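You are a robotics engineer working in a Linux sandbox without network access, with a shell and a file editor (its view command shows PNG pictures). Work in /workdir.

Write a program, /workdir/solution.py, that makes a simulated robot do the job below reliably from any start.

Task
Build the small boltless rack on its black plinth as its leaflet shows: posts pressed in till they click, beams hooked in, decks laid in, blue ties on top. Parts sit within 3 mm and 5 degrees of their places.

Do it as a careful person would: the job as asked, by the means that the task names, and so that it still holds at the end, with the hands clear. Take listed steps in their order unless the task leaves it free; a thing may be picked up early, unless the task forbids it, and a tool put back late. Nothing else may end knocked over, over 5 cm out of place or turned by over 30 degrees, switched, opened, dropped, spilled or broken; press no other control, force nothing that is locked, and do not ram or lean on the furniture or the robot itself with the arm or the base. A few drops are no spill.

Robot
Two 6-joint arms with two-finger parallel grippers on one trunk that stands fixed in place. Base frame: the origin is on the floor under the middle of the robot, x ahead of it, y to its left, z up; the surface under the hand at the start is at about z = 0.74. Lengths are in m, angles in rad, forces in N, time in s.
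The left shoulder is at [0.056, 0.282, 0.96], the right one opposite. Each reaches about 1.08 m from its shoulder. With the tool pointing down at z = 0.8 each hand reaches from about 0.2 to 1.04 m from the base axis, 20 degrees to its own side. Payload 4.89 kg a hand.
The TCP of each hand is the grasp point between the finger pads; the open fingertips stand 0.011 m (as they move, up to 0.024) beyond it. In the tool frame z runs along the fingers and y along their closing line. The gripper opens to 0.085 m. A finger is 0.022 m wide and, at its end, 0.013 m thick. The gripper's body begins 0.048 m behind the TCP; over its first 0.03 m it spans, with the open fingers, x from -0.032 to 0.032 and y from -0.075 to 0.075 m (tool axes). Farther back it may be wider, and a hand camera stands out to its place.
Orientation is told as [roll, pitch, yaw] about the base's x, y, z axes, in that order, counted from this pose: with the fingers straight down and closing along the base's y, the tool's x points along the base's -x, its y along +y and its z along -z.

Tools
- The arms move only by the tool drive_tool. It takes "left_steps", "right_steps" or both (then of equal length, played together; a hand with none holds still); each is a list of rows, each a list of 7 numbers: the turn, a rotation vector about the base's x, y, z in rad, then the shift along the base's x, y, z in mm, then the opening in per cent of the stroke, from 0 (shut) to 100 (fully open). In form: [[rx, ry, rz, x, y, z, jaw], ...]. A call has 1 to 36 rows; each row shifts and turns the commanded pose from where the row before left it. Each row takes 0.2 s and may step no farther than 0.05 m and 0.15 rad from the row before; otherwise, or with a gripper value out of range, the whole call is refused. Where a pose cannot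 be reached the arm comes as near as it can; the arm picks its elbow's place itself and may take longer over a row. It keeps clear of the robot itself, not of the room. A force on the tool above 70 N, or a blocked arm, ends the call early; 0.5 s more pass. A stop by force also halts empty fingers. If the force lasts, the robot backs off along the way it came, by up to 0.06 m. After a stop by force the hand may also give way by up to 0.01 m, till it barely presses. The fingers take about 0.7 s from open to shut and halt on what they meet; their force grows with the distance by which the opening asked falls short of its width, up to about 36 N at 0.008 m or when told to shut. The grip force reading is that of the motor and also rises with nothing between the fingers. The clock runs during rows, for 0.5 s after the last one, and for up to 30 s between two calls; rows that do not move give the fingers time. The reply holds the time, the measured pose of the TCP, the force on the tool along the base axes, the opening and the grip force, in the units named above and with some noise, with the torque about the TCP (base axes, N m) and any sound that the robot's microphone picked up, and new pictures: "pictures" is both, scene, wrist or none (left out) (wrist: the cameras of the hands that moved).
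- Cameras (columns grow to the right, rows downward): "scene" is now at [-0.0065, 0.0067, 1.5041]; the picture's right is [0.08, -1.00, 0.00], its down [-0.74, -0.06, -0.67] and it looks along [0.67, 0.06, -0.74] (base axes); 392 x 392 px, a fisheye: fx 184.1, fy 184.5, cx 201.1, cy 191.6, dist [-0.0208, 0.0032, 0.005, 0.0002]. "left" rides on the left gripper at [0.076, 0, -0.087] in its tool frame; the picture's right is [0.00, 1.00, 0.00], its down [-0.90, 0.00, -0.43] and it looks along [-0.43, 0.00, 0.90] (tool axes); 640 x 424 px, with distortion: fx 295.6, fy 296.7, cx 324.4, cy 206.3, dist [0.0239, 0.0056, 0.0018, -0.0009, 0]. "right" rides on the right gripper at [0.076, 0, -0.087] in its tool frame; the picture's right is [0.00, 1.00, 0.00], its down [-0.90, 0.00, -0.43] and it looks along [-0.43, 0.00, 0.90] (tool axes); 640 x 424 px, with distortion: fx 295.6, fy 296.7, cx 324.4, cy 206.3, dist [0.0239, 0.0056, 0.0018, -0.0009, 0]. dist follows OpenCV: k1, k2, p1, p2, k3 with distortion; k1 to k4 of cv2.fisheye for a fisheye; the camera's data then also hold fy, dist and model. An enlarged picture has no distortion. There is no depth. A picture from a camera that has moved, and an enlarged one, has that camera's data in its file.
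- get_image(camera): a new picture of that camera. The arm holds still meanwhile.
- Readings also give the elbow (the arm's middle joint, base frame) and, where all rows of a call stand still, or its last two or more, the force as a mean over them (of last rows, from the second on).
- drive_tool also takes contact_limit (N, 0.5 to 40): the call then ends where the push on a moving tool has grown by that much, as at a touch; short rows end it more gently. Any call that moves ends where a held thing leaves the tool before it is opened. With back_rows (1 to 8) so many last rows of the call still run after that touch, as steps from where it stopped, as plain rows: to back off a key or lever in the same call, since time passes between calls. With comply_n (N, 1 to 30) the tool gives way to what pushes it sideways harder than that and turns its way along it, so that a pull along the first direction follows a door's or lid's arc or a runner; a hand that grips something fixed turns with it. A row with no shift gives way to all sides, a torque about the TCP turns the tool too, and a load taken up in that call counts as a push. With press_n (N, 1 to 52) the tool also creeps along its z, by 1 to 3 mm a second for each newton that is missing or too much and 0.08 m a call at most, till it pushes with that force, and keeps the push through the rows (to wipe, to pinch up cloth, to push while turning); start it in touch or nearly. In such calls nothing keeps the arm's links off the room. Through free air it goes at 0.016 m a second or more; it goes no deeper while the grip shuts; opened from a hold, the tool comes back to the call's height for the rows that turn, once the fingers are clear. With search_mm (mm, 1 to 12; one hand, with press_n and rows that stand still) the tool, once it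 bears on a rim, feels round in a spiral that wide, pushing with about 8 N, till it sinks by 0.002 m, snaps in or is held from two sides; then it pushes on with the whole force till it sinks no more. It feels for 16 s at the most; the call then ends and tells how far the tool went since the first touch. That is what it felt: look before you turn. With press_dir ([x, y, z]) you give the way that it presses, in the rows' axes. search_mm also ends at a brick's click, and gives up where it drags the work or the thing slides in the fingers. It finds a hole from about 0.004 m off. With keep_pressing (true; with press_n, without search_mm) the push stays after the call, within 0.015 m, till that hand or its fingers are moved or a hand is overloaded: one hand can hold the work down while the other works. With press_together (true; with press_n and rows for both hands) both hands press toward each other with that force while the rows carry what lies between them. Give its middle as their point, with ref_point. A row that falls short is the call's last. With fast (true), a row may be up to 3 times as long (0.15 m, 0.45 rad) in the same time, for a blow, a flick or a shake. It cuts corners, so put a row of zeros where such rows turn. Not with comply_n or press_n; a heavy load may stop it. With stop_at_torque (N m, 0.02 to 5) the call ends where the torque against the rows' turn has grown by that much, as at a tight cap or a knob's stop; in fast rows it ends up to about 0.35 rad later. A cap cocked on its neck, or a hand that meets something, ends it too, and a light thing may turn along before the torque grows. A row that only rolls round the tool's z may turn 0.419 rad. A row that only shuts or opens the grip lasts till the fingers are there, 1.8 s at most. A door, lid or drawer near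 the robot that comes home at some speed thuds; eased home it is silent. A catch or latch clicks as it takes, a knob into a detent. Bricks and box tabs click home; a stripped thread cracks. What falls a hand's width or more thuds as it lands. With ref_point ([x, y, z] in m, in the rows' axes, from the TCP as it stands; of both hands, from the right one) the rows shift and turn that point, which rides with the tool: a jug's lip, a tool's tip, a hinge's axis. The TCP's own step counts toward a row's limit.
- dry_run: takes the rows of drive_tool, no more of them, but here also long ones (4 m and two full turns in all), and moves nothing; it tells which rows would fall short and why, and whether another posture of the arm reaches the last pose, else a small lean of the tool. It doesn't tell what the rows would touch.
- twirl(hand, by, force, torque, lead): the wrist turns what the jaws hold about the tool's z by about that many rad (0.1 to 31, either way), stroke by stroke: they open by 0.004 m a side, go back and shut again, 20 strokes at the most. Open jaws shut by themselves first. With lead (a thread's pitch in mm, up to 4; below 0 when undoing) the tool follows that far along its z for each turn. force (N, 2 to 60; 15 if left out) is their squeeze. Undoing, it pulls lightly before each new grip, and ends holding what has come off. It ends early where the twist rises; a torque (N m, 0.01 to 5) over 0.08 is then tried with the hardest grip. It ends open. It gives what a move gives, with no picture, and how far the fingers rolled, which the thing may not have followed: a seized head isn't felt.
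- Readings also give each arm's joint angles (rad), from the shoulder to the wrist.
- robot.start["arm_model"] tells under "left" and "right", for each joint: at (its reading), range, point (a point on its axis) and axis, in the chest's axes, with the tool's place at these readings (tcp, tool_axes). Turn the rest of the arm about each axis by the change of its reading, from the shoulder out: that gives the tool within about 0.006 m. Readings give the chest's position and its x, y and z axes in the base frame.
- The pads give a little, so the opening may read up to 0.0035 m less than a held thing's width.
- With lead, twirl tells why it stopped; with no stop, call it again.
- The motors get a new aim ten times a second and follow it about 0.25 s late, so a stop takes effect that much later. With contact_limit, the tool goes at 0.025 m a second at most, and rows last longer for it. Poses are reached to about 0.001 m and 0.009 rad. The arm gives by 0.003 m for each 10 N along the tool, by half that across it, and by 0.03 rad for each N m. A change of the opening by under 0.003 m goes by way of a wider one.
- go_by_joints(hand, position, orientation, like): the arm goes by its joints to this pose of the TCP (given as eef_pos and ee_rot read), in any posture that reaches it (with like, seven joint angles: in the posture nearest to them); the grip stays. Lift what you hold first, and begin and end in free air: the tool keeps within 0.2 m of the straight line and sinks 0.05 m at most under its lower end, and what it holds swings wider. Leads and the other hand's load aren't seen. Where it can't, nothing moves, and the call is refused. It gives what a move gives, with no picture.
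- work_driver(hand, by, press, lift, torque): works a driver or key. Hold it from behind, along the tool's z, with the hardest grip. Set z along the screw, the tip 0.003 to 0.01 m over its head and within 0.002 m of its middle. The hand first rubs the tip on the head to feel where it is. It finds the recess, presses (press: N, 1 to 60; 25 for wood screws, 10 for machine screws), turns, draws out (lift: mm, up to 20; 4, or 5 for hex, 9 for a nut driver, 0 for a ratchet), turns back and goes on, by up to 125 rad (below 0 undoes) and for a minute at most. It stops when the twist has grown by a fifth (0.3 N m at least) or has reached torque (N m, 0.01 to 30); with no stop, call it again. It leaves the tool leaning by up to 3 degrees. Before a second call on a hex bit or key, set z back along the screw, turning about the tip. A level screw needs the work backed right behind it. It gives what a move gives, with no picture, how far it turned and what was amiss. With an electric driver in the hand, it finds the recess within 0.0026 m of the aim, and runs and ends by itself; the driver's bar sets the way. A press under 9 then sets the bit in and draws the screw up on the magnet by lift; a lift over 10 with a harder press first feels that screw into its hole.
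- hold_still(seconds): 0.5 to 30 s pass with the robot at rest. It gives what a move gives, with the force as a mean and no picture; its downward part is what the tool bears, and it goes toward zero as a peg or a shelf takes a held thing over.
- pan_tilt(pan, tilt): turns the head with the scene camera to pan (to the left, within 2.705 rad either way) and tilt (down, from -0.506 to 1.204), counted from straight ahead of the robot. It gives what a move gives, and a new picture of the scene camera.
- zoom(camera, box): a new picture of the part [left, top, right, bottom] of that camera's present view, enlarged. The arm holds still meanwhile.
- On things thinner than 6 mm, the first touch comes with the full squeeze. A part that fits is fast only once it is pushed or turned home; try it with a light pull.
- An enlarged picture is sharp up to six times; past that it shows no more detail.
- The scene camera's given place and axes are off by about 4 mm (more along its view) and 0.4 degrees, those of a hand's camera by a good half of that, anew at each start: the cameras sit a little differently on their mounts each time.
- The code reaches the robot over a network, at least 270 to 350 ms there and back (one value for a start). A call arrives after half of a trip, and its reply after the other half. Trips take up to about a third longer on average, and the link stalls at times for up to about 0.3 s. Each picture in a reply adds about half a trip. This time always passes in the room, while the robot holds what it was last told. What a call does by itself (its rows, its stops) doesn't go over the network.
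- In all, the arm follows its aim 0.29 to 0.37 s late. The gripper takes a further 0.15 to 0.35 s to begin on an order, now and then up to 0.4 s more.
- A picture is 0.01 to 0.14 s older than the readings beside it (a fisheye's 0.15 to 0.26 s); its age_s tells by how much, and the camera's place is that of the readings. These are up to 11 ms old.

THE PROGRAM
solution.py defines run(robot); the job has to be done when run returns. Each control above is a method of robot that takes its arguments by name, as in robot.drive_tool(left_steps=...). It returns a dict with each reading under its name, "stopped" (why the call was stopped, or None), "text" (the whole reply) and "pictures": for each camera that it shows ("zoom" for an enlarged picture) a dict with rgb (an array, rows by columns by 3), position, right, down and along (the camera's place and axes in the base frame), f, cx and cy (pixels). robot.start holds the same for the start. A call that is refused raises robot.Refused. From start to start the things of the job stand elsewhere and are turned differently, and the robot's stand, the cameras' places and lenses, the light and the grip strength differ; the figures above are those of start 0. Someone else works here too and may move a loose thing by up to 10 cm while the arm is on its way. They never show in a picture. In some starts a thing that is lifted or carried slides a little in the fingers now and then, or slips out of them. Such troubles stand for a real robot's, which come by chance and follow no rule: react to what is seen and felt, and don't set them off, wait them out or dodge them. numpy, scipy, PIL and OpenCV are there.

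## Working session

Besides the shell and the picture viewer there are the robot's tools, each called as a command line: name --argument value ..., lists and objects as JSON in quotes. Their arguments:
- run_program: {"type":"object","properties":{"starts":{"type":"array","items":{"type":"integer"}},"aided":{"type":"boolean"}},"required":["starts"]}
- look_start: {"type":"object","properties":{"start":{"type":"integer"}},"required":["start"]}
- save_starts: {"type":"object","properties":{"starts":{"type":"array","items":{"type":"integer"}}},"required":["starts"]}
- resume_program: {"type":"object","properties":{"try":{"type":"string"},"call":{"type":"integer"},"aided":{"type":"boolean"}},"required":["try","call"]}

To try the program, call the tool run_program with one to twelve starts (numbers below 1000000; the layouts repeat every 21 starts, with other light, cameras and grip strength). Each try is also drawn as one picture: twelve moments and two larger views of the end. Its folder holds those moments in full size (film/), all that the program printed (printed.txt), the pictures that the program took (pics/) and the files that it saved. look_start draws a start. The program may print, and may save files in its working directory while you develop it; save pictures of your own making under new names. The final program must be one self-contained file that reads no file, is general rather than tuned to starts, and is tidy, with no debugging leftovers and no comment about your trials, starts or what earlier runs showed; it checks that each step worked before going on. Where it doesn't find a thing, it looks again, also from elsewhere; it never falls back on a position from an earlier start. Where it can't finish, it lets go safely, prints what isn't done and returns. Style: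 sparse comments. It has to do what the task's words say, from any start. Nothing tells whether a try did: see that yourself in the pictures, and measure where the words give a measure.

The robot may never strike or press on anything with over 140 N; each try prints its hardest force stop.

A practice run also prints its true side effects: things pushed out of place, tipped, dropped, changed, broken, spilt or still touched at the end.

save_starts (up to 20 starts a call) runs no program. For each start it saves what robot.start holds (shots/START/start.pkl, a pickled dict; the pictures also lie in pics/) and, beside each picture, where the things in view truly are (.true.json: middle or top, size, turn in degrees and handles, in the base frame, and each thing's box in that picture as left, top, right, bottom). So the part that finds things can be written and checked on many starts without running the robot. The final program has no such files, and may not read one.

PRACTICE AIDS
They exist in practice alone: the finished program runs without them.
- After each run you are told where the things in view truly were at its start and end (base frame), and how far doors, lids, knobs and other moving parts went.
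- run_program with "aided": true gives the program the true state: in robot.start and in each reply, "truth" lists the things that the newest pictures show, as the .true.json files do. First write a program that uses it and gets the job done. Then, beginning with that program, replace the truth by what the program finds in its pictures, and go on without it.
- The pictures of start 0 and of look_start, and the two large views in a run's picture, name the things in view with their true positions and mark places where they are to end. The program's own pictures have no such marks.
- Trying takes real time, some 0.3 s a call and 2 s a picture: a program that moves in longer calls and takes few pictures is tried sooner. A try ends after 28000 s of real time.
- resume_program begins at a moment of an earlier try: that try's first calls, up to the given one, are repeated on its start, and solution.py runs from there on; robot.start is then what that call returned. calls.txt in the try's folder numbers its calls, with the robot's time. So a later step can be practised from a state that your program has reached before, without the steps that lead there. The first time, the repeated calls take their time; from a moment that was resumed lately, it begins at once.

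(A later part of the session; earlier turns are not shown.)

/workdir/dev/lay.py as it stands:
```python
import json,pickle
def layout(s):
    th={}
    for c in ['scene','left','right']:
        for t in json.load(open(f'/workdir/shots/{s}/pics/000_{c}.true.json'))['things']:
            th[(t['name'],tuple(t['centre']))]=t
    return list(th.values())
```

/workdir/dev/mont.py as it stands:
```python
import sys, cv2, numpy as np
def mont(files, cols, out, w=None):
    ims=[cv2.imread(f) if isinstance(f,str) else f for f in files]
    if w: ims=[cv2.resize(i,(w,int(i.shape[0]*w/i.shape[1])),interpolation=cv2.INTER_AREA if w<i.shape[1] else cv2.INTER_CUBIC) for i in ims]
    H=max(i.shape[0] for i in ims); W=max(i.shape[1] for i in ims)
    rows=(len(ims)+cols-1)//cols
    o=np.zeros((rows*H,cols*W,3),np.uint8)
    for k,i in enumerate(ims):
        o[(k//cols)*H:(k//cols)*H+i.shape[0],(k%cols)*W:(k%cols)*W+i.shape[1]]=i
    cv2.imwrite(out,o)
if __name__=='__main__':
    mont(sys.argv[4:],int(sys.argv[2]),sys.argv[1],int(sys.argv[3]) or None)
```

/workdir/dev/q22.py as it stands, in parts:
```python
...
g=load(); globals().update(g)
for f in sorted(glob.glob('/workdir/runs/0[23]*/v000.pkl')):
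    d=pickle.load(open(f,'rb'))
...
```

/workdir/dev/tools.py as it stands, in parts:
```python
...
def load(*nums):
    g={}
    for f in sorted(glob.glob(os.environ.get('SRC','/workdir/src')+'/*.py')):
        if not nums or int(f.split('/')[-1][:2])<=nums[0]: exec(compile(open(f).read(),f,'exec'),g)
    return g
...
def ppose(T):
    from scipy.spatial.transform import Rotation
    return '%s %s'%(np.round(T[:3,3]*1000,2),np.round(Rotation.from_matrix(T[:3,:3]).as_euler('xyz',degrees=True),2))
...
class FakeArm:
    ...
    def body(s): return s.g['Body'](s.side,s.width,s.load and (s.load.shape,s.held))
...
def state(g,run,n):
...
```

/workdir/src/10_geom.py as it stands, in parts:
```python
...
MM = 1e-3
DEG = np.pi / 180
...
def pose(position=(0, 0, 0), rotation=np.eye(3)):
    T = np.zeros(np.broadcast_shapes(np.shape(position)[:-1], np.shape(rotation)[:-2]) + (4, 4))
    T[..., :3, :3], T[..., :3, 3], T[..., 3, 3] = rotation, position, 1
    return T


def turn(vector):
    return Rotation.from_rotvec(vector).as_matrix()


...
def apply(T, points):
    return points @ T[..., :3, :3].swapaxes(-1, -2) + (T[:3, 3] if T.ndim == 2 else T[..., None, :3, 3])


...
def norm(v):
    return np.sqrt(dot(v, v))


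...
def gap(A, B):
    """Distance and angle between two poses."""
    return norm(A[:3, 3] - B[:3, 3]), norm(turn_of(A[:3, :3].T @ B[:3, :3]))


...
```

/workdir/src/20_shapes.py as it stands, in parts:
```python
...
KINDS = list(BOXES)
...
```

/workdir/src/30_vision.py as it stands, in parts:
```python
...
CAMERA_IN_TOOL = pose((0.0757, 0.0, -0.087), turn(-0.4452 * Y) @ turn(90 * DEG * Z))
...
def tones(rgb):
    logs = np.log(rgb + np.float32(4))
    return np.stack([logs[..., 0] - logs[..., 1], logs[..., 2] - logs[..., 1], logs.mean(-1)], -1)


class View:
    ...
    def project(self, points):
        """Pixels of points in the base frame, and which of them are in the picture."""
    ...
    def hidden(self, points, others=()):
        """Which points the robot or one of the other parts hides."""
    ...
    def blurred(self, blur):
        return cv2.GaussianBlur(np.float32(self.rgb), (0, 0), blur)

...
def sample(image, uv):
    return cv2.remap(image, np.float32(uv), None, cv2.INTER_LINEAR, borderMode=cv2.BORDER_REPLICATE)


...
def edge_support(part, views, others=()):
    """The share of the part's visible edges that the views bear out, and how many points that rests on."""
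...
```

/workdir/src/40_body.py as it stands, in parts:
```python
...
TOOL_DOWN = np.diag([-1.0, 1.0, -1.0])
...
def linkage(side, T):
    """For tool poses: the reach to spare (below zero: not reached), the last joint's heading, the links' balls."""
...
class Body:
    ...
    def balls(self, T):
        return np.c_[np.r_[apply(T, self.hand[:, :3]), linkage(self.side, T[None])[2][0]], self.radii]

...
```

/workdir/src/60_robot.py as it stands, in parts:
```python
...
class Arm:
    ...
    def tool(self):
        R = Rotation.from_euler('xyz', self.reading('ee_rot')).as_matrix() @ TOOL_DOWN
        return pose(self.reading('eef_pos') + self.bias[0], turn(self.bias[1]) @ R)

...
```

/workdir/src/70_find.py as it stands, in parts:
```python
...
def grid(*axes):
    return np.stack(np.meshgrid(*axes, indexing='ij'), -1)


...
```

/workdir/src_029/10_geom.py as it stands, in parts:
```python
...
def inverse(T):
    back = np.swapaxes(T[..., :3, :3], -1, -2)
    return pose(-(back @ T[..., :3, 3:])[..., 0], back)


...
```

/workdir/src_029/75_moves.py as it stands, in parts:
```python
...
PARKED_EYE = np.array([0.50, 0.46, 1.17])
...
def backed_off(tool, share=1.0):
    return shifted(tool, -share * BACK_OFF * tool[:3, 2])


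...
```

View /workdir/dev/m.png

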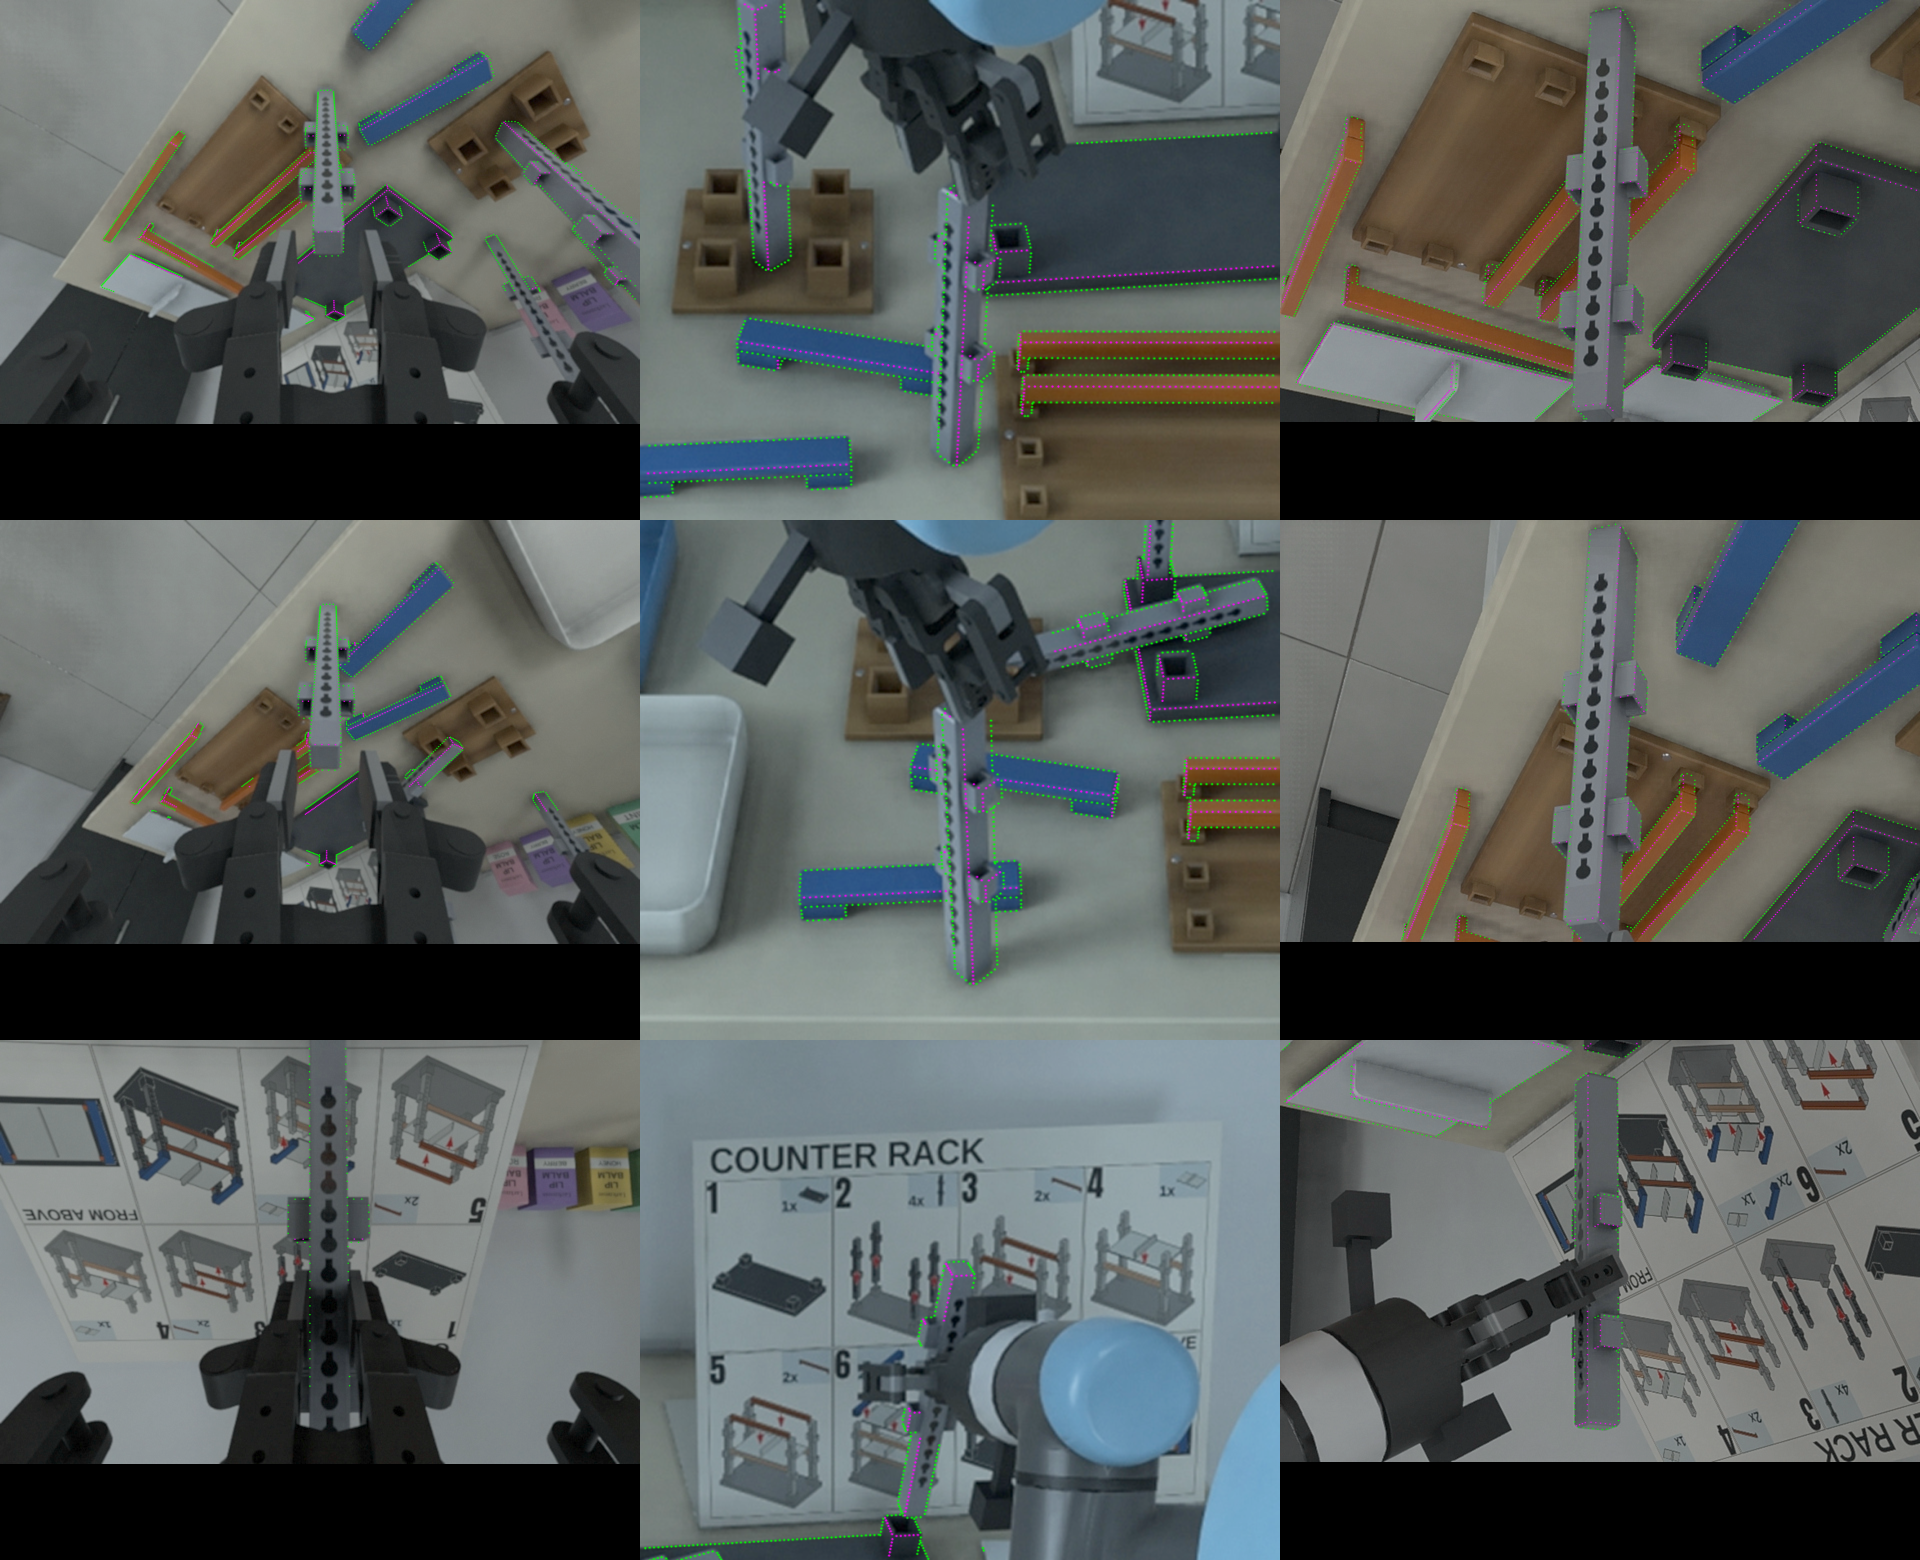

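```bash
cd /workdir/dev && cat > q23.py <<'E'
from tools import *
g=load(); globals().update(g)
for f in sorted(glob.glob('/workdir/runs/0[23]*/v000.pkl')):
    run=f.split('/')[-2]
    if run<'021' or run[:3] in('022','026'): continue
    b,V=state(g,run,0)
    known=[b.rack,*b.loose]; out=[]
    for who in ('scene','left','right'):
        W=[v for v in V if v.who==who]
        out.append('%s %s | '%(who[0],np.round(W[0].camera.table_tone,2))+' '.join('%s%.2f'%(k[:2],np.mean([edge_support(p,W,known)[0] for p in known if p.kind==k])) for k in KINDS))
    print(run,*out)
E
python3 q23.py
```

```text
021_start23 s [ 0.07 -0.13  4.88] | pl0.48 po0.56 be0.63 de0.67 ti0.75 l [ 0.11 -0.16  4.76] | pl0.51 po0.52 be0.53 de0.59 ti0.62 r [ 0.11 -0.17  4.7 ] | pl0.55 po0.53 be0.64 de0.76 ti0.63
021_start25 s [ 0.04 -0.16  4.69] | pl0.57 po0.61 be0.65 de0.61 ti0.70 l [ 0.07 -0.17  4.65] | pl0.47 po0.49 be0.57 de0.55 ti0.56 r [ 0.05 -0.17  4.72] | pl0.49 po0.49 be0.58 de0.67 ti0.48
021_start26 s [ 0.01 -0.1   4.64] | pl0.63 po0.66 be0.72 de0.73 ti0.67 l [-0.04 -0.01  4.66] | pl0.62 po0.53 be0.57 de0.52 ti0.52 r [ 0.02 -0.05  4.64] | pl0.61 po0.47 be0.49 de0.70 ti0.41
021_start27 s [ 0.05 -0.18  4.5 ] | pl0.48 po0.56 be0.67 de0.75 ti0.65 l [ 0.05 -0.16  4.56] | pl0.46 po0.41 be0.52 de0.54 ti0.52 r [ 0.08 -0.16  4.55] | pl0.40 po0.36 be0.48 de0.71 ti0.40
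021_start28 s [ 0.05 -0.08  4.64] | pl0.53 po0.56 be0.67 de0.66 ti0.68 l [ 0.02 -0.06  4.59] | pl0.53 po0.49 be0.61 de0.56 ti0.58 r [ 0.07 -0.09  4.59] | pl0.53 po0.51 be0.62 de0.72 ti0.56
021_start29 s [ 0.03 -0.11  4.6 ] | pl0.59 po0.60 be0.69 de0.66 ti0.63 l [ 0.01 -0.1   4.69] | pl0.60 po0.49 be0.63 de0.52 ti0.62 r [ 0.03 -0.11  4.63] | pl0.51 po0.46 be0.52 de0.70 ti0.50
023_start25 s [ 0.04 -0.16  4.69] | pl0.56 po0.61 be0.65 de0.62 ti0.71 l [ 0.07 -0.17  4.65] | pl0.47 po0.49 be0.58 de0.55 ti0.56 r [ 0.05 -0.17  4.73] | pl0.49 po0.51 be0.56 de0.67 ti0.49
023_start30 s [ 0.08 -0.17  4.46] | pl0.51 po0.61 be0.55 de0.65 ti0.67 l [ 0.1  -0.16  4.63] | pl0.48 po0.47 be0.54 de0.51 ti0.66 r [ 0.13 -0.17  4.63] | pl0.46 po0.52 be0.57 de0.71 ti0.62
023_start31 s [ 0.12 -0.24  4.69] | pl0.49 po0.53 be0.55 de0.60 ti0.57 l [ 0.13 -0.26  4.78] | pl0.47 po0.44 be0.58 de0.46 ti0.56 r [ 0.1  -0.23  4.96] | pl0.48 po0.39 be0.55 de0.59 ti0.43
023_start32 s [ 0.1  -0.18  4.59] | pl0.62 po0.50 be0.57 de0.69 ti0.67 l [ 0.11 -0.18  4.71] | pl0.57 po0.44 be0.46 de0.48 ti0.55 r [ 0.06 -0.15  4.61] | pl0.49 po0.48 be0.49 de0.68 ti0.45
023_start33 s [ 0.04 -0.11  4.64] | pl0.63 po0.54 be0.60 de0.74 ti0.58 l [ 0.06 -0.14  4.52] | pl0.64 po0.54 be0.62 de0.63 ti0.59 r [ 0.01 -0.11  4.43] | pl0.48 po0.38 be0.42 de0.68 ti0.31
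023_start34 s [-0.02 -0.08  4.66] | pl0.63 po0.60 be0.65 de0.69 ti0.68 l [ 0.03 -0.11  4.53] | pl0.59 po0.52 be0.55 de0.53 ti0.62 r [ 0.03 -0.12  4.58] | pl0.52 po0.54 be0.56 de0.73 ti0.52
024_start30 s [ 0.08 -0.17  4.54] | pl0.30 ponan be0.70 de0.63 ti0.69 l [ 0.1  -0.16  4.66] | pl0.28 ponan be0.47 de0.54 ti0.66 r [ 0.12 -0.16  4.77] | pl0.35 ponan be0.59 de0.71 ti0.64
027_start105 s [ 0.05 -0.16  4.3 ] | pl0.48 po0.51 be0.51 de0.62 ti0.65 l [ 0.04 -0.16  4.59] | pl0.43 po0.51 be0.55 de0.57 ti0.56 r [ 0.02 -0.12  4.6 ] | pl0.57 po0.46 be0.58 de0.68 ti0.48
027_start113 s [ 0.05 -0.09  4.66] | pl0.57 po0.57 be0.65 de0.66 ti0.63 l [ 0.03 -0.07  4.72] | pl0.49 po0.51 be0.68 de0.53 ti0.65 r [ 0.04 -0.07  4.6 ] | pl0.42 po0.46 be0.53 de0.68 ti0.50
027_start123 s [ 0.04 -0.13  4.62] | pl0.61 po0.57 be0.59 de0.57 ti0.70 l [ 0.04 -0.12  4.55] | pl0.53 po0.49 be0.49 de0.57 ti0.57 r [ 0.07 -0.13  4.62] | pl0.54 po0.55 be0.62 de0.73 ti0.49
028_start45 s [ 0.02 -0.12  4.57] | pl0.53 po0.62 be0.69 de0.71 ti0.58 l [ 0.05 -0.11  4.63] | pl0.57 po0.51 be0.58 de0.48 ti0.63 r [ 0.05 -0.12  4.63] | pl0.44 po0.45 be0.56 de0.70 ti0.41
028_start46 s [ 0.06 -0.17  4.63] | pl0.60 po0.59 be0.69 de0.70 ti0.71 l [ 0.09 -0.21  4.65] | pl0.46 po0.49 be0.63 de0.56 ti0.55 r [ 0.09 -0.2   4.63] | pl0.43 po0.53 be0.63 de0.72 ti0.47
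028_start47 s [ 0.04 -0.15  4.69] | pl0.61 po0.57 be0.70 de0.75 ti0.61 l [ 0.01 -0.12  4.57] | pl0.66 po0.49 be0.56 de0.60 ti0.51 r [ 0.06 -0.16  4.61] | pl0.43 po0.42 be0.46 de0.71 ti0.29
028_start48 s [ 0.03 -0.07  4.66] | pl0.55 po0.60 be0.72 de0.72 ti0.60 l [ 0.05 -0.1   4.63] | pl0.42 po0.45 be0.53 de0.54 ti0.48 r [ 0.   -0.02  4.68] | pl0.50 po0.44 be0.53 de0.69 ti0.45
028_start50 s [ 0.09 -0.2   4.91] | pl0.61 po0.61 be0.67 de0.67 ti0.62 l [ 0.08 -0.18  4.95] | pl0.54 po0.51 be0.67 de0.58 ti0.61 r [ 0.08 -0.15  4.96] | pl0.43 po0.44 be0.53 de0.71 ti0.50
028_start54 s [ 0.02 -0.11  4.82] | pl0.61 po0.56 be0.71 de0.75 ti0.60 l [-0.04 -0.08  4.64] | pl0.63 po0.53 be0.61 de0.55 ti0.56 r [ 0.04 -0.13  4.81] | pl0.33 po0.35 be0.40 de0.66 ti0.21
029_start52 s [ 0.04 -0.15  4.61] | pl0.54 po0.60 be0.55 de0.67 ti0.57 l [ 0.03 -0.11  4.57] | pl0.53 po0.49 be0.53 de0.52 ti0.57 r [ 0.   -0.1   4.63] | pl0.58 po0.52 be0.60 de0.71 ti0.57
029_start53 s [-0.   -0.11  4.54] | pl0.69 po0.60 be0.59 de0.59 ti0.69 l [ 0.04 -0.12  4.66] | pl0.50 po0.44 be0.45 de0.48 ti0.48 r [ 0.05 -0.12  4.47] | pl0.52 po0.49 be0.57 de0.70 ti0.54
029_start56 s [ 0.05 -0.14  4.69] | pl0.62 po0.59 be0.58 de0.64 ti0.61 l [ 0.07 -0.16  4.75] | pl0.46 po0.42 be0.48 de0.52 ti0.59 r [ 0.06 -0.15  4.67] | pl0.45 po0.46 be0.56 de0.72 ti0.54
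029_start57 s [ 0.04 -0.11  4.51] | pl0.58 po0.58 be0.60 de0.62 ti0.66 l [ 0.06 -0.1   4.52] | pl0.49 po0.46 be0.52 de0.59 ti0.55 r [ 0.06 -0.11  4.41] | pl0.54 po0.50 be0.58 de0.72 ti0.59
029_start58 s [ 0.   -0.09  4.78] | pl0.54 po0.60 be0.55 de0.59 ti0.67 l [ 0.02 -0.07  4.82] | pl0.50 po0.54 be0.58 de0.56 ti0.54 r [ 0.02 -0.06  4.82] | pl0.55 po0.53 be0.59 de0.68 ti0.45
029_start59 s [ 0.06 -0.1   4.56] | pl0.54 po0.60 be0.57 de0.69 ti0.67 l [-0.03 -0.09  4.39] | pl0.64 po0.53 be0.59 de0.52 ti0.63 r [ 0.01 -0.13  4.58] | pl0.60 po0.56 be0.58 de0.74 ti0.56
029_start61 s [ 0.04 -0.13  4.76] | pl0.55 po0.61 be0.59 de0.51 ti0.70 l [ 0.08 -0.16  4.59] | pl0.39 po0.41 be0.55 de0.45 ti0.54 r [ 0.12 -0.21  4.54] | pl0.36 po0.39 be0.49 de0.65 ti0.53
030_start42 s [ 0.09 -0.17  4.67] | pl0.51 po0.55 be0.57 de0.60 ti0.66 l [ 0.06 -0.16  4.55] | pl0.42 po0.50 be0.57 de0.56 ti0.55 r [ 0.06 -0.17  4.72] | pl0.40 po0.42 be0.52 de0.66 ti0.44
030_start43 s [ 0.15 -0.35  4.02] | pl0.13 po0.13 be0.22 de0.12 ti0.54 l [ 0.02 -0.13  4.3 ] | pl0.58 po0.52 be0.60 de0.54 ti0.55 r [-0.01 -0.11  4.39] | pl0.55 po0.48 be0.52 de0.69 ti0.46
030_start44 s [ 0.03 -0.12  4.75] | pl0.55 po0.59 be0.59 de0.62 ti0.72 l [-0.01 -0.09  4.73] | pl0.63 po0.54 be0.56 de0.55 ti0.61 r [ 0.03 -0.15  4.69] | pl0.53 po0.48 be0.57 de0.71 ti0.48
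030_start49 s [ 0.05 -0.11  4.63] | pl0.31 po0.12 be0.40 de0.10 ti0.37 l [ 0.02 -0.09  4.55] | pl0.51 po0.42 be0.53 de0.52 ti0.55 r [ 0.04 -0.1   4.61] | pl0.51 po0.50 be0.63 de0.68 ti0.38
030_start51 s [ 0.09 -0.15  4.6 ] | pl0.61 po0.60 be0.60 de0.66 ti0.67 l [ 0.13 -0.14  4.52] | pl0.48 po0.46 be0.50 de0.54 ti0.64 r [ 0.07 -0.12  4.62] | pl0.50 po0.52 be0.53 de0.72 ti0.65
030_start61 s [ 0.04 -0.13  4.76] | pl0.55 po0.61 be0.56 de0.50 ti0.69 l [ 0.08 -0.16  4.6 ] | pl0.41 po0.40 be0.57 de0.46 ti0.53 r [ 0.12 -0.21  4.56] | pl0.36 po0.38 be0.49 de0.65 ti0.47
numpy/_core/fromnumeric.py:3860: RuntimeWarning: Mean of empty slice.
  return _methods._mean(a, axis=axis, dtype=dtype,
numpy/_core/_methods.py:144: RuntimeWarning: invalid value encountered in scalar divide
  ret = ret.dtype.type(ret / rcount)
```

```bash
cd /workdir/dev && cat > q24.py <<'E'
from tools import *
g=load(); globals().update(g)
res={}
for f in sorted(glob.glob('/workdir/runs/0[23]*/v000.pkl')):
    run=f.split('/')[-2]
    if run<'020' or run[:3] in('022','026','024'): continue
    b,V=state(g,run,0)
    V=V[:10]
    loc=grid(np.arange(-0.36,0.36,0.012),np.arange(-0.24,0.13,0.012),[0]).reshape(-1,3)
    loc=loc[(np.abs(loc[:,0])>0.14)|(np.abs(loc[:,1])>0.08)]
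    spots=apply(b.rack.pose,loc); out=[]
    for who in ('scene','left','right'):
        found=[]
        for view in [v for v in V if v.who==who]:
            uv,inside=view.project(spots)
            found.append(tones(sample(view.blurred(0.8),uv[None])[0,inside&~view.hidden(spots)]))
        found=np.concatenate(found); n=len(found); cl=[]
        for k in range(3):
            trials=found[::len(found)//400+1]
            alike=cdist(trials/[1,1,12],found/[1,1,12])<0.035
            i=alike.sum(1).argmax(); t=np.median(found[alike[i]],0); cl.append((t,alike[i].sum()/n))
            found=found[cdist([t/[1,1,12]],found/[1,1,12])[0]>0.07]
        old=[v for v in V if v.who==who][0].camera.table_tone
        out.append('%s d%.2f,%.2f %.2f|'%(who[0],np.abs(cl[0][0]-old)[:2].max(),(cl[0][0]-old)[2],cl[0][1])+' '.join('%+.2f:%.2f'%(t[1]-t[0]-cl[0][0][1]+cl[0][0][0],s) for t,s in cl[1:]))
    print(run[4:].ljust(9),'  '.join(out))
E
python3 q24.py
```

```text
start21   s d0.01,0.12 0.39|+0.24:0.17 +1.30:0.02  l d0.00,0.09 0.42|+0.22:0.13 +0.11:0.02  r d0.00,0.08 0.38|+0.23:0.16 +0.07:0.02
start22   s d0.00,-0.01 0.37|+0.24:0.18 -0.58:0.05  l d0.01,0.01 0.41|+0.22:0.14 +0.10:0.04  r d0.00,-0.00 0.39|+0.24:0.14 +0.11:0.04
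start24   s d0.00,-0.00 0.45|+0.23:0.12 -0.56:0.04  l d0.00,-0.02 0.51|+0.23:0.11 -0.52:0.04  r d0.01,0.01 0.40|+0.23:0.14 +0.10:0.03
start29   s d0.00,-0.03 0.37|+0.24:0.17 -0.56:0.06  l d0.00,-0.05 0.41|+0.23:0.12 -0.51:0.06  r d0.00,-0.02 0.36|+0.23:0.17 -0.51:0.04
start23   s d0.00,-0.01 0.43|+0.23:0.18 +0.10:0.03  l d0.01,-0.01 0.43|+0.22:0.10 +0.12:0.02  r d0.00,-0.02 0.44|+0.23:0.13 +0.15:0.02
start25   s d0.00,-0.03 0.41|+0.23:0.21 -0.59:0.03  l d0.00,-0.02 0.42|+0.22:0.13 -0.51:0.04  r d0.00,-0.03 0.39|+0.22:0.16 -0.53:0.03
start26   s d0.00,0.01 0.47|+0.24:0.15 -0.55:0.05  l d0.00,0.01 0.50|+0.23:0.12 -0.50:0.03  r d0.00,-0.01 0.46|+0.23:0.18 +0.17:0.02
start27   s d0.00,-0.02 0.37|+0.25:0.13 -0.11:0.04  l d0.01,-0.02 0.37|+0.25:0.13 -0.11:0.07  r d0.01,0.03 0.29|+0.23:0.16 +0.10:0.04
start28   s d0.00,-0.01 0.40|+0.23:0.18 -0.57:0.04  l d0.00,-0.00 0.42|+0.22:0.11 -0.53:0.04  r d0.00,-0.01 0.40|+0.23:0.13 -0.44:0.03
start29   s d0.00,-0.05 0.36|+0.24:0.17 -0.57:0.06  l d0.00,-0.04 0.42|+0.23:0.13 -0.52:0.05  r d0.00,-0.03 0.36|+0.23:0.17 -0.50:0.05
start25   s d0.00,-0.02 0.41|+0.23:0.21 -0.53:0.03  l d0.00,-0.03 0.42|+0.22:0.13 -0.52:0.04  r d0.00,-0.03 0.39|+0.22:0.16 -0.54:0.03
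start30   s d0.00,0.01 0.42|+0.24:0.18 -0.57:0.02  l d0.00,0.01 0.50|+0.22:0.11 -0.54:0.02  r d0.00,0.01 0.43|+0.23:0.15 -0.53:0.02
start31   s d0.01,-0.10 0.30|+0.32:0.13 +0.11:0.07  l d0.01,-0.09 0.32|+0.23:0.09 +0.11:0.05  r d0.02,-0.12 0.28|+0.30:0.10 +0.11:0.04
start32   s d0.01,0.01 0.45|+0.25:0.16 +0.23:0.02  l d0.01,-0.01 0.47|+0.25:0.13 -0.52:0.02  r d0.01,0.01 0.45|+0.25:0.12 +0.10:0.02
start33   s d0.00,0.03 0.44|+0.23:0.13 -0.61:0.02  l d0.00,0.03 0.51|+0.24:0.11 -0.53:0.03  r d0.01,0.06 0.33|+0.22:0.16 +0.11:0.06
start34   s d0.00,-0.01 0.40|+0.23:0.15 +0.10:0.07  l d0.00,-0.00 0.41|+0.22:0.10 +0.10:0.06  r d0.00,-0.02 0.35|+0.23:0.12 +0.10:0.06
start105  s d0.00,0.02 0.41|+0.23:0.17 +1.34:0.02  l d0.00,0.04 0.46|+0.22:0.13 +0.11:0.02  r d0.00,0.03 0.44|+0.23:0.16 -0.49:0.02
start113  s d0.00,-0.02 0.36|+0.24:0.16 -0.57:0.07  l d0.00,-0.03 0.41|+0.22:0.12 -0.51:0.05  r d0.00,-0.02 0.36|+0.23:0.17 -0.45:0.04
start123  s d0.00,-0.02 0.42|+0.23:0.19 -0.55:0.03  l d0.01,0.01 0.46|+0.22:0.13 -0.52:0.03  r d0.00,0.00 0.44|+0.24:0.14 -0.53:0.03
start45   s d0.00,0.02 0.47|+0.24:0.12 -0.54:0.07  l d0.00,-0.01 0.50|+0.23:0.11 -0.51:0.04  r d0.01,0.01 0.44|+0.23:0.14 -0.39:0.03
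start46   s d0.00,-0.02 0.40|+0.24:0.21 -0.57:0.03  l d0.00,-0.01 0.41|+0.20:0.16 -0.53:0.03  r d0.00,-0.01 0.37|+0.22:0.16 -0.55:0.03
start47   s d0.00,0.01 0.42|+0.23:0.15 -0.54:0.03  l d0.00,0.02 0.46|+0.24:0.14 -0.53:0.03  r d0.00,0.02 0.36|+0.23:0.16 +0.11:0.07
start48   s d0.00,-0.00 0.46|+0.23:0.13 -0.56:0.05  l d0.00,0.00 0.51|+0.23:0.12 -0.53:0.03  r d0.01,0.01 0.42|+0.22:0.17 +0.10:0.02
start50   s d0.00,-0.04 0.34|+0.23:0.18 -0.59:0.05  l d0.01,-0.08 0.36|+0.22:0.13 -0.55:0.06  r d0.01,-0.08 0.32|+0.23:0.16 -0.51:0.03
start54   s d0.00,-0.02 0.49|+0.24:0.13 -0.57:0.04  l d0.00,-0.02 0.53|+0.22:0.11 -0.49:0.03  r d0.00,0.00 0.46|+0.23:0.17 +0.12:0.02
start52   s d0.00,-0.02 0.46|+0.23:0.16 -1.16:0.02  l d0.01,-0.02 0.42|+0.21:0.14 -0.54:0.02  r d0.00,-0.01 0.42|+0.24:0.13 +0.16:0.03
start53   s d0.00,-0.00 0.48|+0.24:0.16 -0.56:0.02  l d0.00,-0.01 0.51|+0.22:0.11 -0.51:0.03  r d0.00,-0.01 0.48|+0.24:0.12 -0.56:0.02
start56   s d0.00,0.01 0.45|+0.24:0.13 -0.58:0.03  l d0.00,0.03 0.44|+0.22:0.12 +0.11:0.02  r d0.00,0.02 0.42|+0.24:0.14 +0.10:0.02
start57   s d0.00,-0.00 0.42|+0.23:0.18 -0.68:0.02  l d0.01,-0.01 0.44|+0.23:0.14 -0.52:0.02  r d0.01,0.01 0.38|+0.24:0.16 +0.14:0.02
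start58   s d0.00,0.01 0.40|+0.22:0.21 -0.52:0.02  l d0.00,0.02 0.42|+0.21:0.13 -0.48:0.03  r d0.00,-0.01 0.39|+0.22:0.16 -0.50:0.03
start59   s d0.00,0.01 0.43|+0.24:0.19 +0.12:0.02  l d0.01,0.01 0.44|+0.23:0.14 +0.11:0.03  r d0.00,0.00 0.41|+0.24:0.16 +0.12:0.03
start61   s d0.05,-0.03 0.23|+0.23:0.11 +0.11:0.07  l d0.01,-0.03 0.32|+0.13:0.08 -0.11:0.03  r d0.01,-0.01 0.25|+0.17:0.11 -0.11:0.03
start42   s d0.00,0.01 0.41|+0.24:0.17 -0.55:0.02  l d0.00,0.02 0.47|+0.24:0.11 +0.12:0.04  r d0.00,0.03 0.45|+0.24:0.15 -0.54:0.02
start43   s d0.31,0.46 0.34|+0.23:0.18 -0.59:0.04  l d0.00,0.06 0.38|+0.24:0.11 +0.11:0.04  r d0.00,0.02 0.32|+0.24:0.15 +0.12:0.05
start44   s d0.00,-0.02 0.43|+0.23:0.18 +0.10:0.03  l d0.00,-0.01 0.42|+0.22:0.12 +0.10:0.03  r d0.01,-0.01 0.41|+0.22:0.14 +0.10:0.02
start49   s d0.00,0.02 0.37|+0.23:0.19 -0.57:0.05  l d0.00,0.05 0.39|+0.22:0.15 -0.58:0.03  r d0.00,-0.00 0.35|+0.23:0.14 -0.48:0.02
start51   s d0.00,-0.00 0.41|+0.23:0.19 -0.55:0.02  l d0.00,0.01 0.49|+0.23:0.14 -0.53:0.02  r d0.00,-0.01 0.44|+0.24:0.15 -0.51:0.02
start61   s d0.05,-0.02 0.23|+0.22:0.10 +0.11:0.07  l d0.01,-0.02 0.32|+0.14:0.09 -0.11:0.03  r d0.01,-0.02 0.25|+0.16:0.11 -0.11:0.03
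```

```bash
cd /workdir && sed -n '286,293p' runs/030_start43/calls.txt | cut -c1-420; grep -B3 -A4 "TROUBLE" runs/030_start51/log.txt | cut -c1-220; grep -B4 -A5 "TROUBLE" runs/030_start42/log.txt | cut -c1-220; ls runs/030_start43 | head; ls runs/030_start43/pics | head -12; cat runs/030_start43/pics/$(ls runs/030_start43/pics | grep json | sed -n 5p)
```

```text
286 1302.0 s drive_tool
287 1307.8 s drive_tool
288 1308.9 s drive_tool
289 1309.5 s zoom
290 1310.2 s zoom
291 1313.8 s drive_tool
292 1315.9 s drive_tool
293 1317.7 s drive_tool
  366 833 misfit upper near beam [-0.0 -0.0 0.1|0.0 0.1 -0.0] 0.80 401.00
366 833 transfer upper deck right cost 0.0 from [911.5 -330.5 741.8|-0.0 0.0 -94.5] grasp [0.0 -2.3 39.2|-122.0 122.0 10.7] twist 0 lean 0 tool [897.8 -85.3 965.5|-0.1 -10.0 -1.0]
  371 849 prelook [12.4 -3.8 4.7|0.0 0.0 -1.6] 0.06 0.00 v47
TROUBLE 371 the deck is not where it was
  392 911 survey 9 10 d 0.74 t 0.75 t 0.72 v48
392 911 transfer upper deck right cost 0.0 from [836.6 -348.8 741.3|0.0 0.0 86.7] grasp [0.0 2.3 39.2|122.0 122.0 -10.7] twist 0 lean 0 tool [898.0 -85.6 965.3|-0.1 -10.0 -1.1]
  397 931 prelook [0.5 -0.2 0.6|-0.0 -0.0 0.0] 0.62 0.82 v49
  401 941 grasp F [-0.08 -0.18  0.21] T [ 0.02 -0.02  0.  ] w 3.9 load  
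101 302 transfer far left post left cost 0.4 from [883.5 220.1 747.5|-0.0 0.0 155.0] grasp [0.0 6.7 199.7|110.4 110.4 -29.6] twist 0 lean 0 tool [949.0 36.2 955.4|-0.8 -30.0 -3.0]
  106 317 prelook [0.9 0.3 0.4|-0.0 -0.0 -1.1] 0.44 0.55 v9
  110 327 grasp F [-0.15 -0.1   0.11] T [-0.03  0.    0.01] w 16.2 load  
    call 112 drive_tool stopped in row 7 (left hand): the held thing left the tool; the commanded pose is now the measured one
TROUBLE 112 the post slipped out of the fingers
  133 391 survey 2 10 d 0.78 d 0.75 b 0.73 b 0.72 b 0.70 b 0.66 t 0.71 t 0.67 p 0.68 p 0.66 v10
  133 391 misfit far right post [0.0 0.0 -0.1|-0.0 0.0 0.0] 0.47 1104.80
  133 391 misfit near right post [-0.0 0.0 -0.2|-0.0 -0.0 -0.0] 0.47 1175.20
133 391 transfer far left post left cost 0.4 from [880.4 213.6 747.2|-0.0 0.0 148.9] grasp [0.0 6.7 199.7|110.4 110.4 -29.6] twist 0 lean 0 tool [949.1 34.9 955.2|-0.8 -30.0 -2.9]
  138 419 prelook [0.4 1.1 0.4|0.0 -0.0 0.2] 0.57 0.67 v11
--
198 535 transfer lower far beam right cost 3.6 from [654.0 -85.7 748.5|0.0 -0.0 90.0] grasp [17.4 0.0 32.7|177.3 -0.0 31.3] twist 0 lean 8 tool [948.3 -55.8 869.1|22.2 8.9 -90.4]
  205 567 prelook [2.0 -0.3 2.2|-0.0 0.0 -0.1] 0.62 0.80 v19
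  210 579 grasp F [-0.17  0.01 -0.11] T [-0.05 -0.02  0.04] w 10.0 load  
  215 590 measure [0.9 0.0 -7.4|-0.7 -6.5 -0.3] [1.1 -0.9 0.0|-0.0 -0.0 -0.1] 0.78 244.60 0.55 1691.00 v20
TROUBLE 215 the beam has slid too far in the fingers
  229 636 survey 4 7 b 0.73 d 0.77 d 0.71 b 0.74 b 0.66 b 0.65 t 0.76 t 0.68 v21
229 636 onward lower far beam right cost 3.9 from [734.2 -329.7 1141.2|53.7 30.4 -112.8] grasp [20.8 -0.4 38.0|-178.0 -0.3 -21.1] twist 0 lean 12 tool [945.3 -53.5 874.1|19.4 1.3 -90.6]
  233 654 measure [-0.1 -1.0 -0.2|-0.9 -0.1 0.3] [0.0 0.0 0.0|-0.0 -0.0 -0.1] 0.78 221.60 0.55 1678.00 v22
  241 665 measure [0.0 0.3 0.1|-0.3 0.1 -0.2] [-0.1 0.1 -0.0|-0.0 -0.0 0.0] 0.79 253.20 0.55 1629.40 v23
  246 675 nudge [-2.7 40.2 117.2|-0.6 18.4 -175.3] F [ 0.3 -0.2 -0.1] T [ 0.02 -0.01  0.  ] w 10.0 load [-3.5 40.6 117.1|-0.9 18.6 -175.4] 
calls.txt
film
film.png
log.txt
pics
printed.txt
solution.py
v000.pkl
v001.pkl
v002.pkl
000_left.json
000_left.png
000_right.json
000_right.png
000_scene.json
000_scene.png
004_scene.json
004_scene.png
005_zoom.json
005_zoom.png
006_left.json
006_left.png
{"position": [-0.0011, 0.001, 1.5133], "right": [0.0116, -0.9999, 0.0], "down": [-0.6627, -0.0077, -0.7488], "along": [0.7488, 0.0087, -0.6627], "f": 542.1, "cx": 176.8, "cy": 162.9, "age_s": 0.212}
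```

```bash
cd /workdir && cat dev/q15.py; grep -h prelook runs/02[5-9]*/log.txt runs/030*/log.txt | awk '{print $(NF-2)}' | sort -n | uniq -c | head -24 | tr '\n' ';'; echo; grep -c leant runs/0[23]*/log.txt | grep -v ':0'
```

```text
from tools import *
import resource
g=load(); globals().update(g)
def pp(T): return '[%s|%s]' % (' '.join('%.0f' % v for v in T[:3, 3] * 1000), ' '.join('%.0f' % v for v in np.degrees(turn_of(T[:3, :3]))))
for a in sys.argv[1:]:
    run,n=a.split(':'); b,V=state(g,run,int(n)); t0=time.process_time(); g.get('STAT',[]).clear()
    held=[x.load for x in b.rig.arms if x.load]; ref=[p for p in b.loose if p not in held]; b.loose=held; b.rig.cameras=[]
    if len(V)==20: A,B=V[:10],[V[i] for i in (13,14,15,17,18)]
    else: A,B=V,[]
    ok=b.locate_parts(A); t1=time.process_time()
    if not ok and B: b.locate_parts(A+B)
    t2=time.process_time(); out=[]
    mine=[p for p in b.loose if p not in held]
    for r in ref:
        d,p=min([(min(stray(r.kind,r.pose,p.pose),stray(r.kind,r.pose,p.pose@HALF_TURN)),p) for p in mine if p.kind==r.kind] or [(9,None)],key=lambda x:x[0])
        out.append('%s%.2f'%(r.kind[0],p.merit) if d<0.003 else '\n    DIFF %s ref %s %.2f got %s %.2f off %.0f\n'%(r.kind,pp(r.pose),merit(r,V,[b.rack,*ref]),p and pp(p.pose),p.merit if p else 0,d*1000))
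    print(a,len(V),'%.0f+%.0fs %.0fMB'%(t1-t0,t2-t1,resource.getrusage(resource.RUSAGE_SELF).ru_maxrss/1024),len(mine),'/',len(ref),*out,flush=True)
    with open('/tmp/stat.txt','a') as f:
        for k,num,m1,m2,p in g.get('STAT',[]):
            true=any(r.kind==k and norm(r.middle-p.middle)<0.006 for r in ref); print(a,k,num,'%.2f %.2f'%(m1,m2),int(true),file=f)
      1 0.02;      3 0.04;      2 0.05;      1 0.06;      1 0.11;      1 0.12;      3 0.15;      2 0.16;      1 0.17;      1 0.20;      1 0.21;      2 0.24;      1 0.25;      1 0.28;      1 0.29;      2 0.30;      1 0.34;      1 0.35;      3 0.38;      1 0.39;      1 0.40;      4 0.41;      3 0.42;      1 0.43;
runs/021_start27/log.txt:4
runs/028_start48/log.txt:3
runs/030_start43/log.txt:3
```

```bash
cd /workdir/dev && python3 - <<'E'
from tools import *
g=load(); globals().update(g)
b,V=state(g,'030_start43',20)
a=b.rig.arms[0]
P=pose(np.array([1094.5,82.8,738.9])*MM,turn(np.array([0,0,-119.7])*DEG)); G=pose(np.array([0,-15.1,196.7])*MM,turn(np.array([-90.7,90.7,52.4])*DEG))
print(gap(backed_off(P@G),a.tool), ppose(a.tool@pose(rotation=TOOL_DOWN)))
for s in (1,0.7,0):
    T=backed_off(P@G,s); sp,hd,balls=linkage(1,T[None]); print(s,sp,hd,T[:3,2])
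print([ppose(p.pose) for p in b.loose if p.kind=='post'])
b2,V=state(g,'030_start43',19); print([ppose(p.pose) for p in b2.loose if p.kind=='post'])
E
grep -n "" ../runs/030_start43/log.txt | sed -n '/283 1287 transfer/,+4p' | cut -c1-200; sed -n 283,293p ../runs/030_start43/calls.txt; ls ../runs/030_start43/pics | grep -E "^2(8|9)" | tr '\n' ' '
```

```text
(np.float64(0.0146680173057188), np.float64(0.013122689907848449)) [1051.81  107.89  970.23] [  0.67 -60.36 -29.7 ]
1 [0.045] [-0.315] [ 0.752 -0.429 -0.499]
0.7 [0.035] [-0.317] [ 0.752 -0.429 -0.499]
0 [0.011] [-0.322] [ 0.752 -0.429 -0.499]
['[1094.17   83.68  740.28] [  -0.     -0.   -117.79]', '[873.13  51.08 756.25] [ -6.61  83.09 -82.25]']
['[1094.47   82.81  738.88] [   0.     -0.   -119.66]', '[873.13  51.08 756.25] [ -6.61  83.09 -82.25]']
49:283 1287 transfer near left post left cost 2.1 from [1094.5 82.8 738.9|0.0 -0.0 -119.7] grasp [0.0 -15.1 196.7|-90.7 90.7 52.4] twist 0 lean 0 tool [839.7 -84.7 952.2|2.6 -60.0 4.4]
50:  290 1309 prelook [-0.6 -0.7 1.4|-0.0 0.0 1.9] 0.41 0.43 v20
51:TROUBLE 291 the left arm fell short of its aim
52:  326 1455 survey 2 15 d 0.74 d 0.62 b 0.75 b 0.72 b 0.68 b 0.66 t 0.72 t 0.68 p 0.64 p 0.61 v21
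53:  326 1455 misfit far left post [-0.0 -0.0 -0.2|0.0 -0.0 -0.0] 0.42 1851.60
283 1288.1 s zoom
284 1297.1 s drive_tool
285 1299.5 s drive_tool
286 1302.0 s drive_tool
287 1307.8 s drive_tool
288 1308.9 s drive_tool
289 1309.5 s zoom
290 1310.2 s zoom
291 1313.8 s drive_tool
292 1315.9 s drive_tool
293 1317.7 s drive_tool
280_right.json 280_right.png 284_left.json 284_left.png 286_left.json 286_left.png 288_left.json 288_left.png 291_right.json 291_right.png 293_right.json 293_right.png 298_right.json 298_right.png 299_zoom.json 299_zoom.png 
```

```bash
cd /workdir/dev && python3 - <<'E'
from tools import *
g=load(); globals().update(g)
b,V=state(g,'030_start43',20)
a=b.rig.arms[0]
P=pose(np.array([1094.5,82.8,738.9])*MM,turn(np.array([0,0,-119.7])*DEG)); G=pose(np.array([0,-15.1,196.7])*MM,turn(np.array([-90.7,90.7,52.4])*DEG))
T=backed_off(P@G)
print('tool-aim base',(a.tool-T)[:3,3]*1000,'in tool',(inverse(T)@a.tool)[:3,3]*1000)
bal=a.body.balls(T); print(np.round(bal[-19:],3))
E
head -c 600 ../runs/030_start43/printed.txt
```

```text
tool-aim base [ 0.526  0.437 14.652] in tool [-12.814   0.638  -7.109]
[[0.206 0.268 1.02  0.06 ]
 [0.285 0.261 1.05  0.06 ]
 [0.364 0.254 1.08  0.06 ]
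 [0.443 0.246 1.11  0.06 ]
 [0.456 0.384 1.11  0.065]
 [0.509 0.379 1.093 0.055]
 [0.562 0.374 1.076 0.055]
 [0.615 0.369 1.06  0.055]
 [0.669 0.364 1.043 0.055]
 [0.722 0.359 1.026 0.055]
 [0.775 0.355 1.009 0.055]
 [0.829 0.36  0.992 0.068]
 [0.826 0.325 0.992 0.068]
 [0.823 0.29  0.992 0.068]
 [0.804 0.217 0.973 0.058]
 [0.837 0.214 1.026 0.058]
 [0.853 0.221 1.087 0.058]
 [0.892 0.198 1.061 0.05 ]
 [0.922 0.181 1.041 0.05 ]]
Setback: the post is not where it was
Setback: the right arm touched something
Setback: the right arm touched something
Setback: the post or the rack is not where it was
Setback: the post or the rack is not where it was
Setback: the post is not where it was
Setback: the left arm fell short of its aim
The rack is built.
```

```bash
cd /workdir/dev && python3 - <<'E'
from tools import *
g=load(); globals().update(g)
for n in (0,1,2,3,4,6,12,15,19,21):
    d=pickle.load(open(f'/workdir/runs/030_start43/v{n:03d}.pkl','rb'))
    print(n,[np.round(((T@CAMERA_IN_TOOL)[:3,3]-PARKED_EYE*[1,s,1])*1000,1) for s,(T,w,l) in zip((1,-1),d['arms'])])
print('other runs: largest offset from the park pose at surveys')
for r in sorted(glob.glob('/workdir/runs/0[23]*/log.txt')):
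    if r.split('/')[-2]<'028': continue
    out=[]
    for l in open(r):
        if ' survey ' in l:
            d=pickle.load(open(r[:-7]+'v%03d.pkl'%int(l.split()[-1][1:]),'rb'))
            out.append(max([norm((T@CAMERA_IN_TOOL)[:3,3]-PARKED_EYE*[1,s,1])*1000 for s,(T,w,l) in zip((1,-1),d['arms']) if l is None]))
    print(r.split('/')[-2],np.round(out,1))
E
```

```text
0 [array([-1.3, -2.9,  3.3]), array([-0.7,  0.7,  1. ])]
1 [array([-1.3, -2.9,  3.3]), array([ 123.2,  495.7, -126.4])]
2 [array([-0.1, -4.2,  1.2]), array([-0.2,  0.2, -0.2])]
3 [array([ 0.4, -3.2,  4.6]), array([-0.5,  1.1, -2.7])]
4 [array([ 0.5, -3.2,  4.6]), array([ 374. ,  468. , -306.8])]
6 [array([2.8, 0.4, 7.5]), array([150.9,   1.9,   0.1])]
12 [array([ 1.8,  2.4, 10.1]), array([149.9,   0.2,  -0. ])]
15 [array([ 0. , -0.4, 13.1]), array([ 1.1, -1.6,  1.2])]
19 [array([ 0. , -0.4, 13.1]), array([ 373.4,  155. , -110.1])]
21 [array([-2.4, -3.7,  0.5]), array([ 1.2, -1.3, -1. ])]
other runs: largest offset from the park pose at surveys
028_start45 [2.1 3.4]
028_start46 [2.  1.3]
028_start47 [2.4 2.5]
028_start48 [2.  4.5]
028_start50 [3.3 2.3]
028_start54 [2.8 2.4 4. ]
029_start49 []
029_start52 [1.4 3.  5.5 1.2 2.4 2. ]
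029_start53 [3.5 2.6 3.4]
029_start56 [2.3 2.8]
029_start57 [2.7 2.3 1.4]
029_start58 [3.7 4.1]
029_start59 [1.  3.2]
029_start61 [2.5 3.3]
030_start42 [1.2 3.1 3.4 3. ]
030_start43 [ 4.5  4.4  5.6  8.  10.5 13.1  4.5  2.7]
030_start44 [1.6 2.9]
030_start49 [ 4.2  3.8  7.3  8.2 10.1  9.1 10.2  8.1  6.4  8.4  8.7  8.2  9.3  9.1 11.3]
030_start51 [1.5 3.3 2.5]
030_start61 [2.3 4.1]
```

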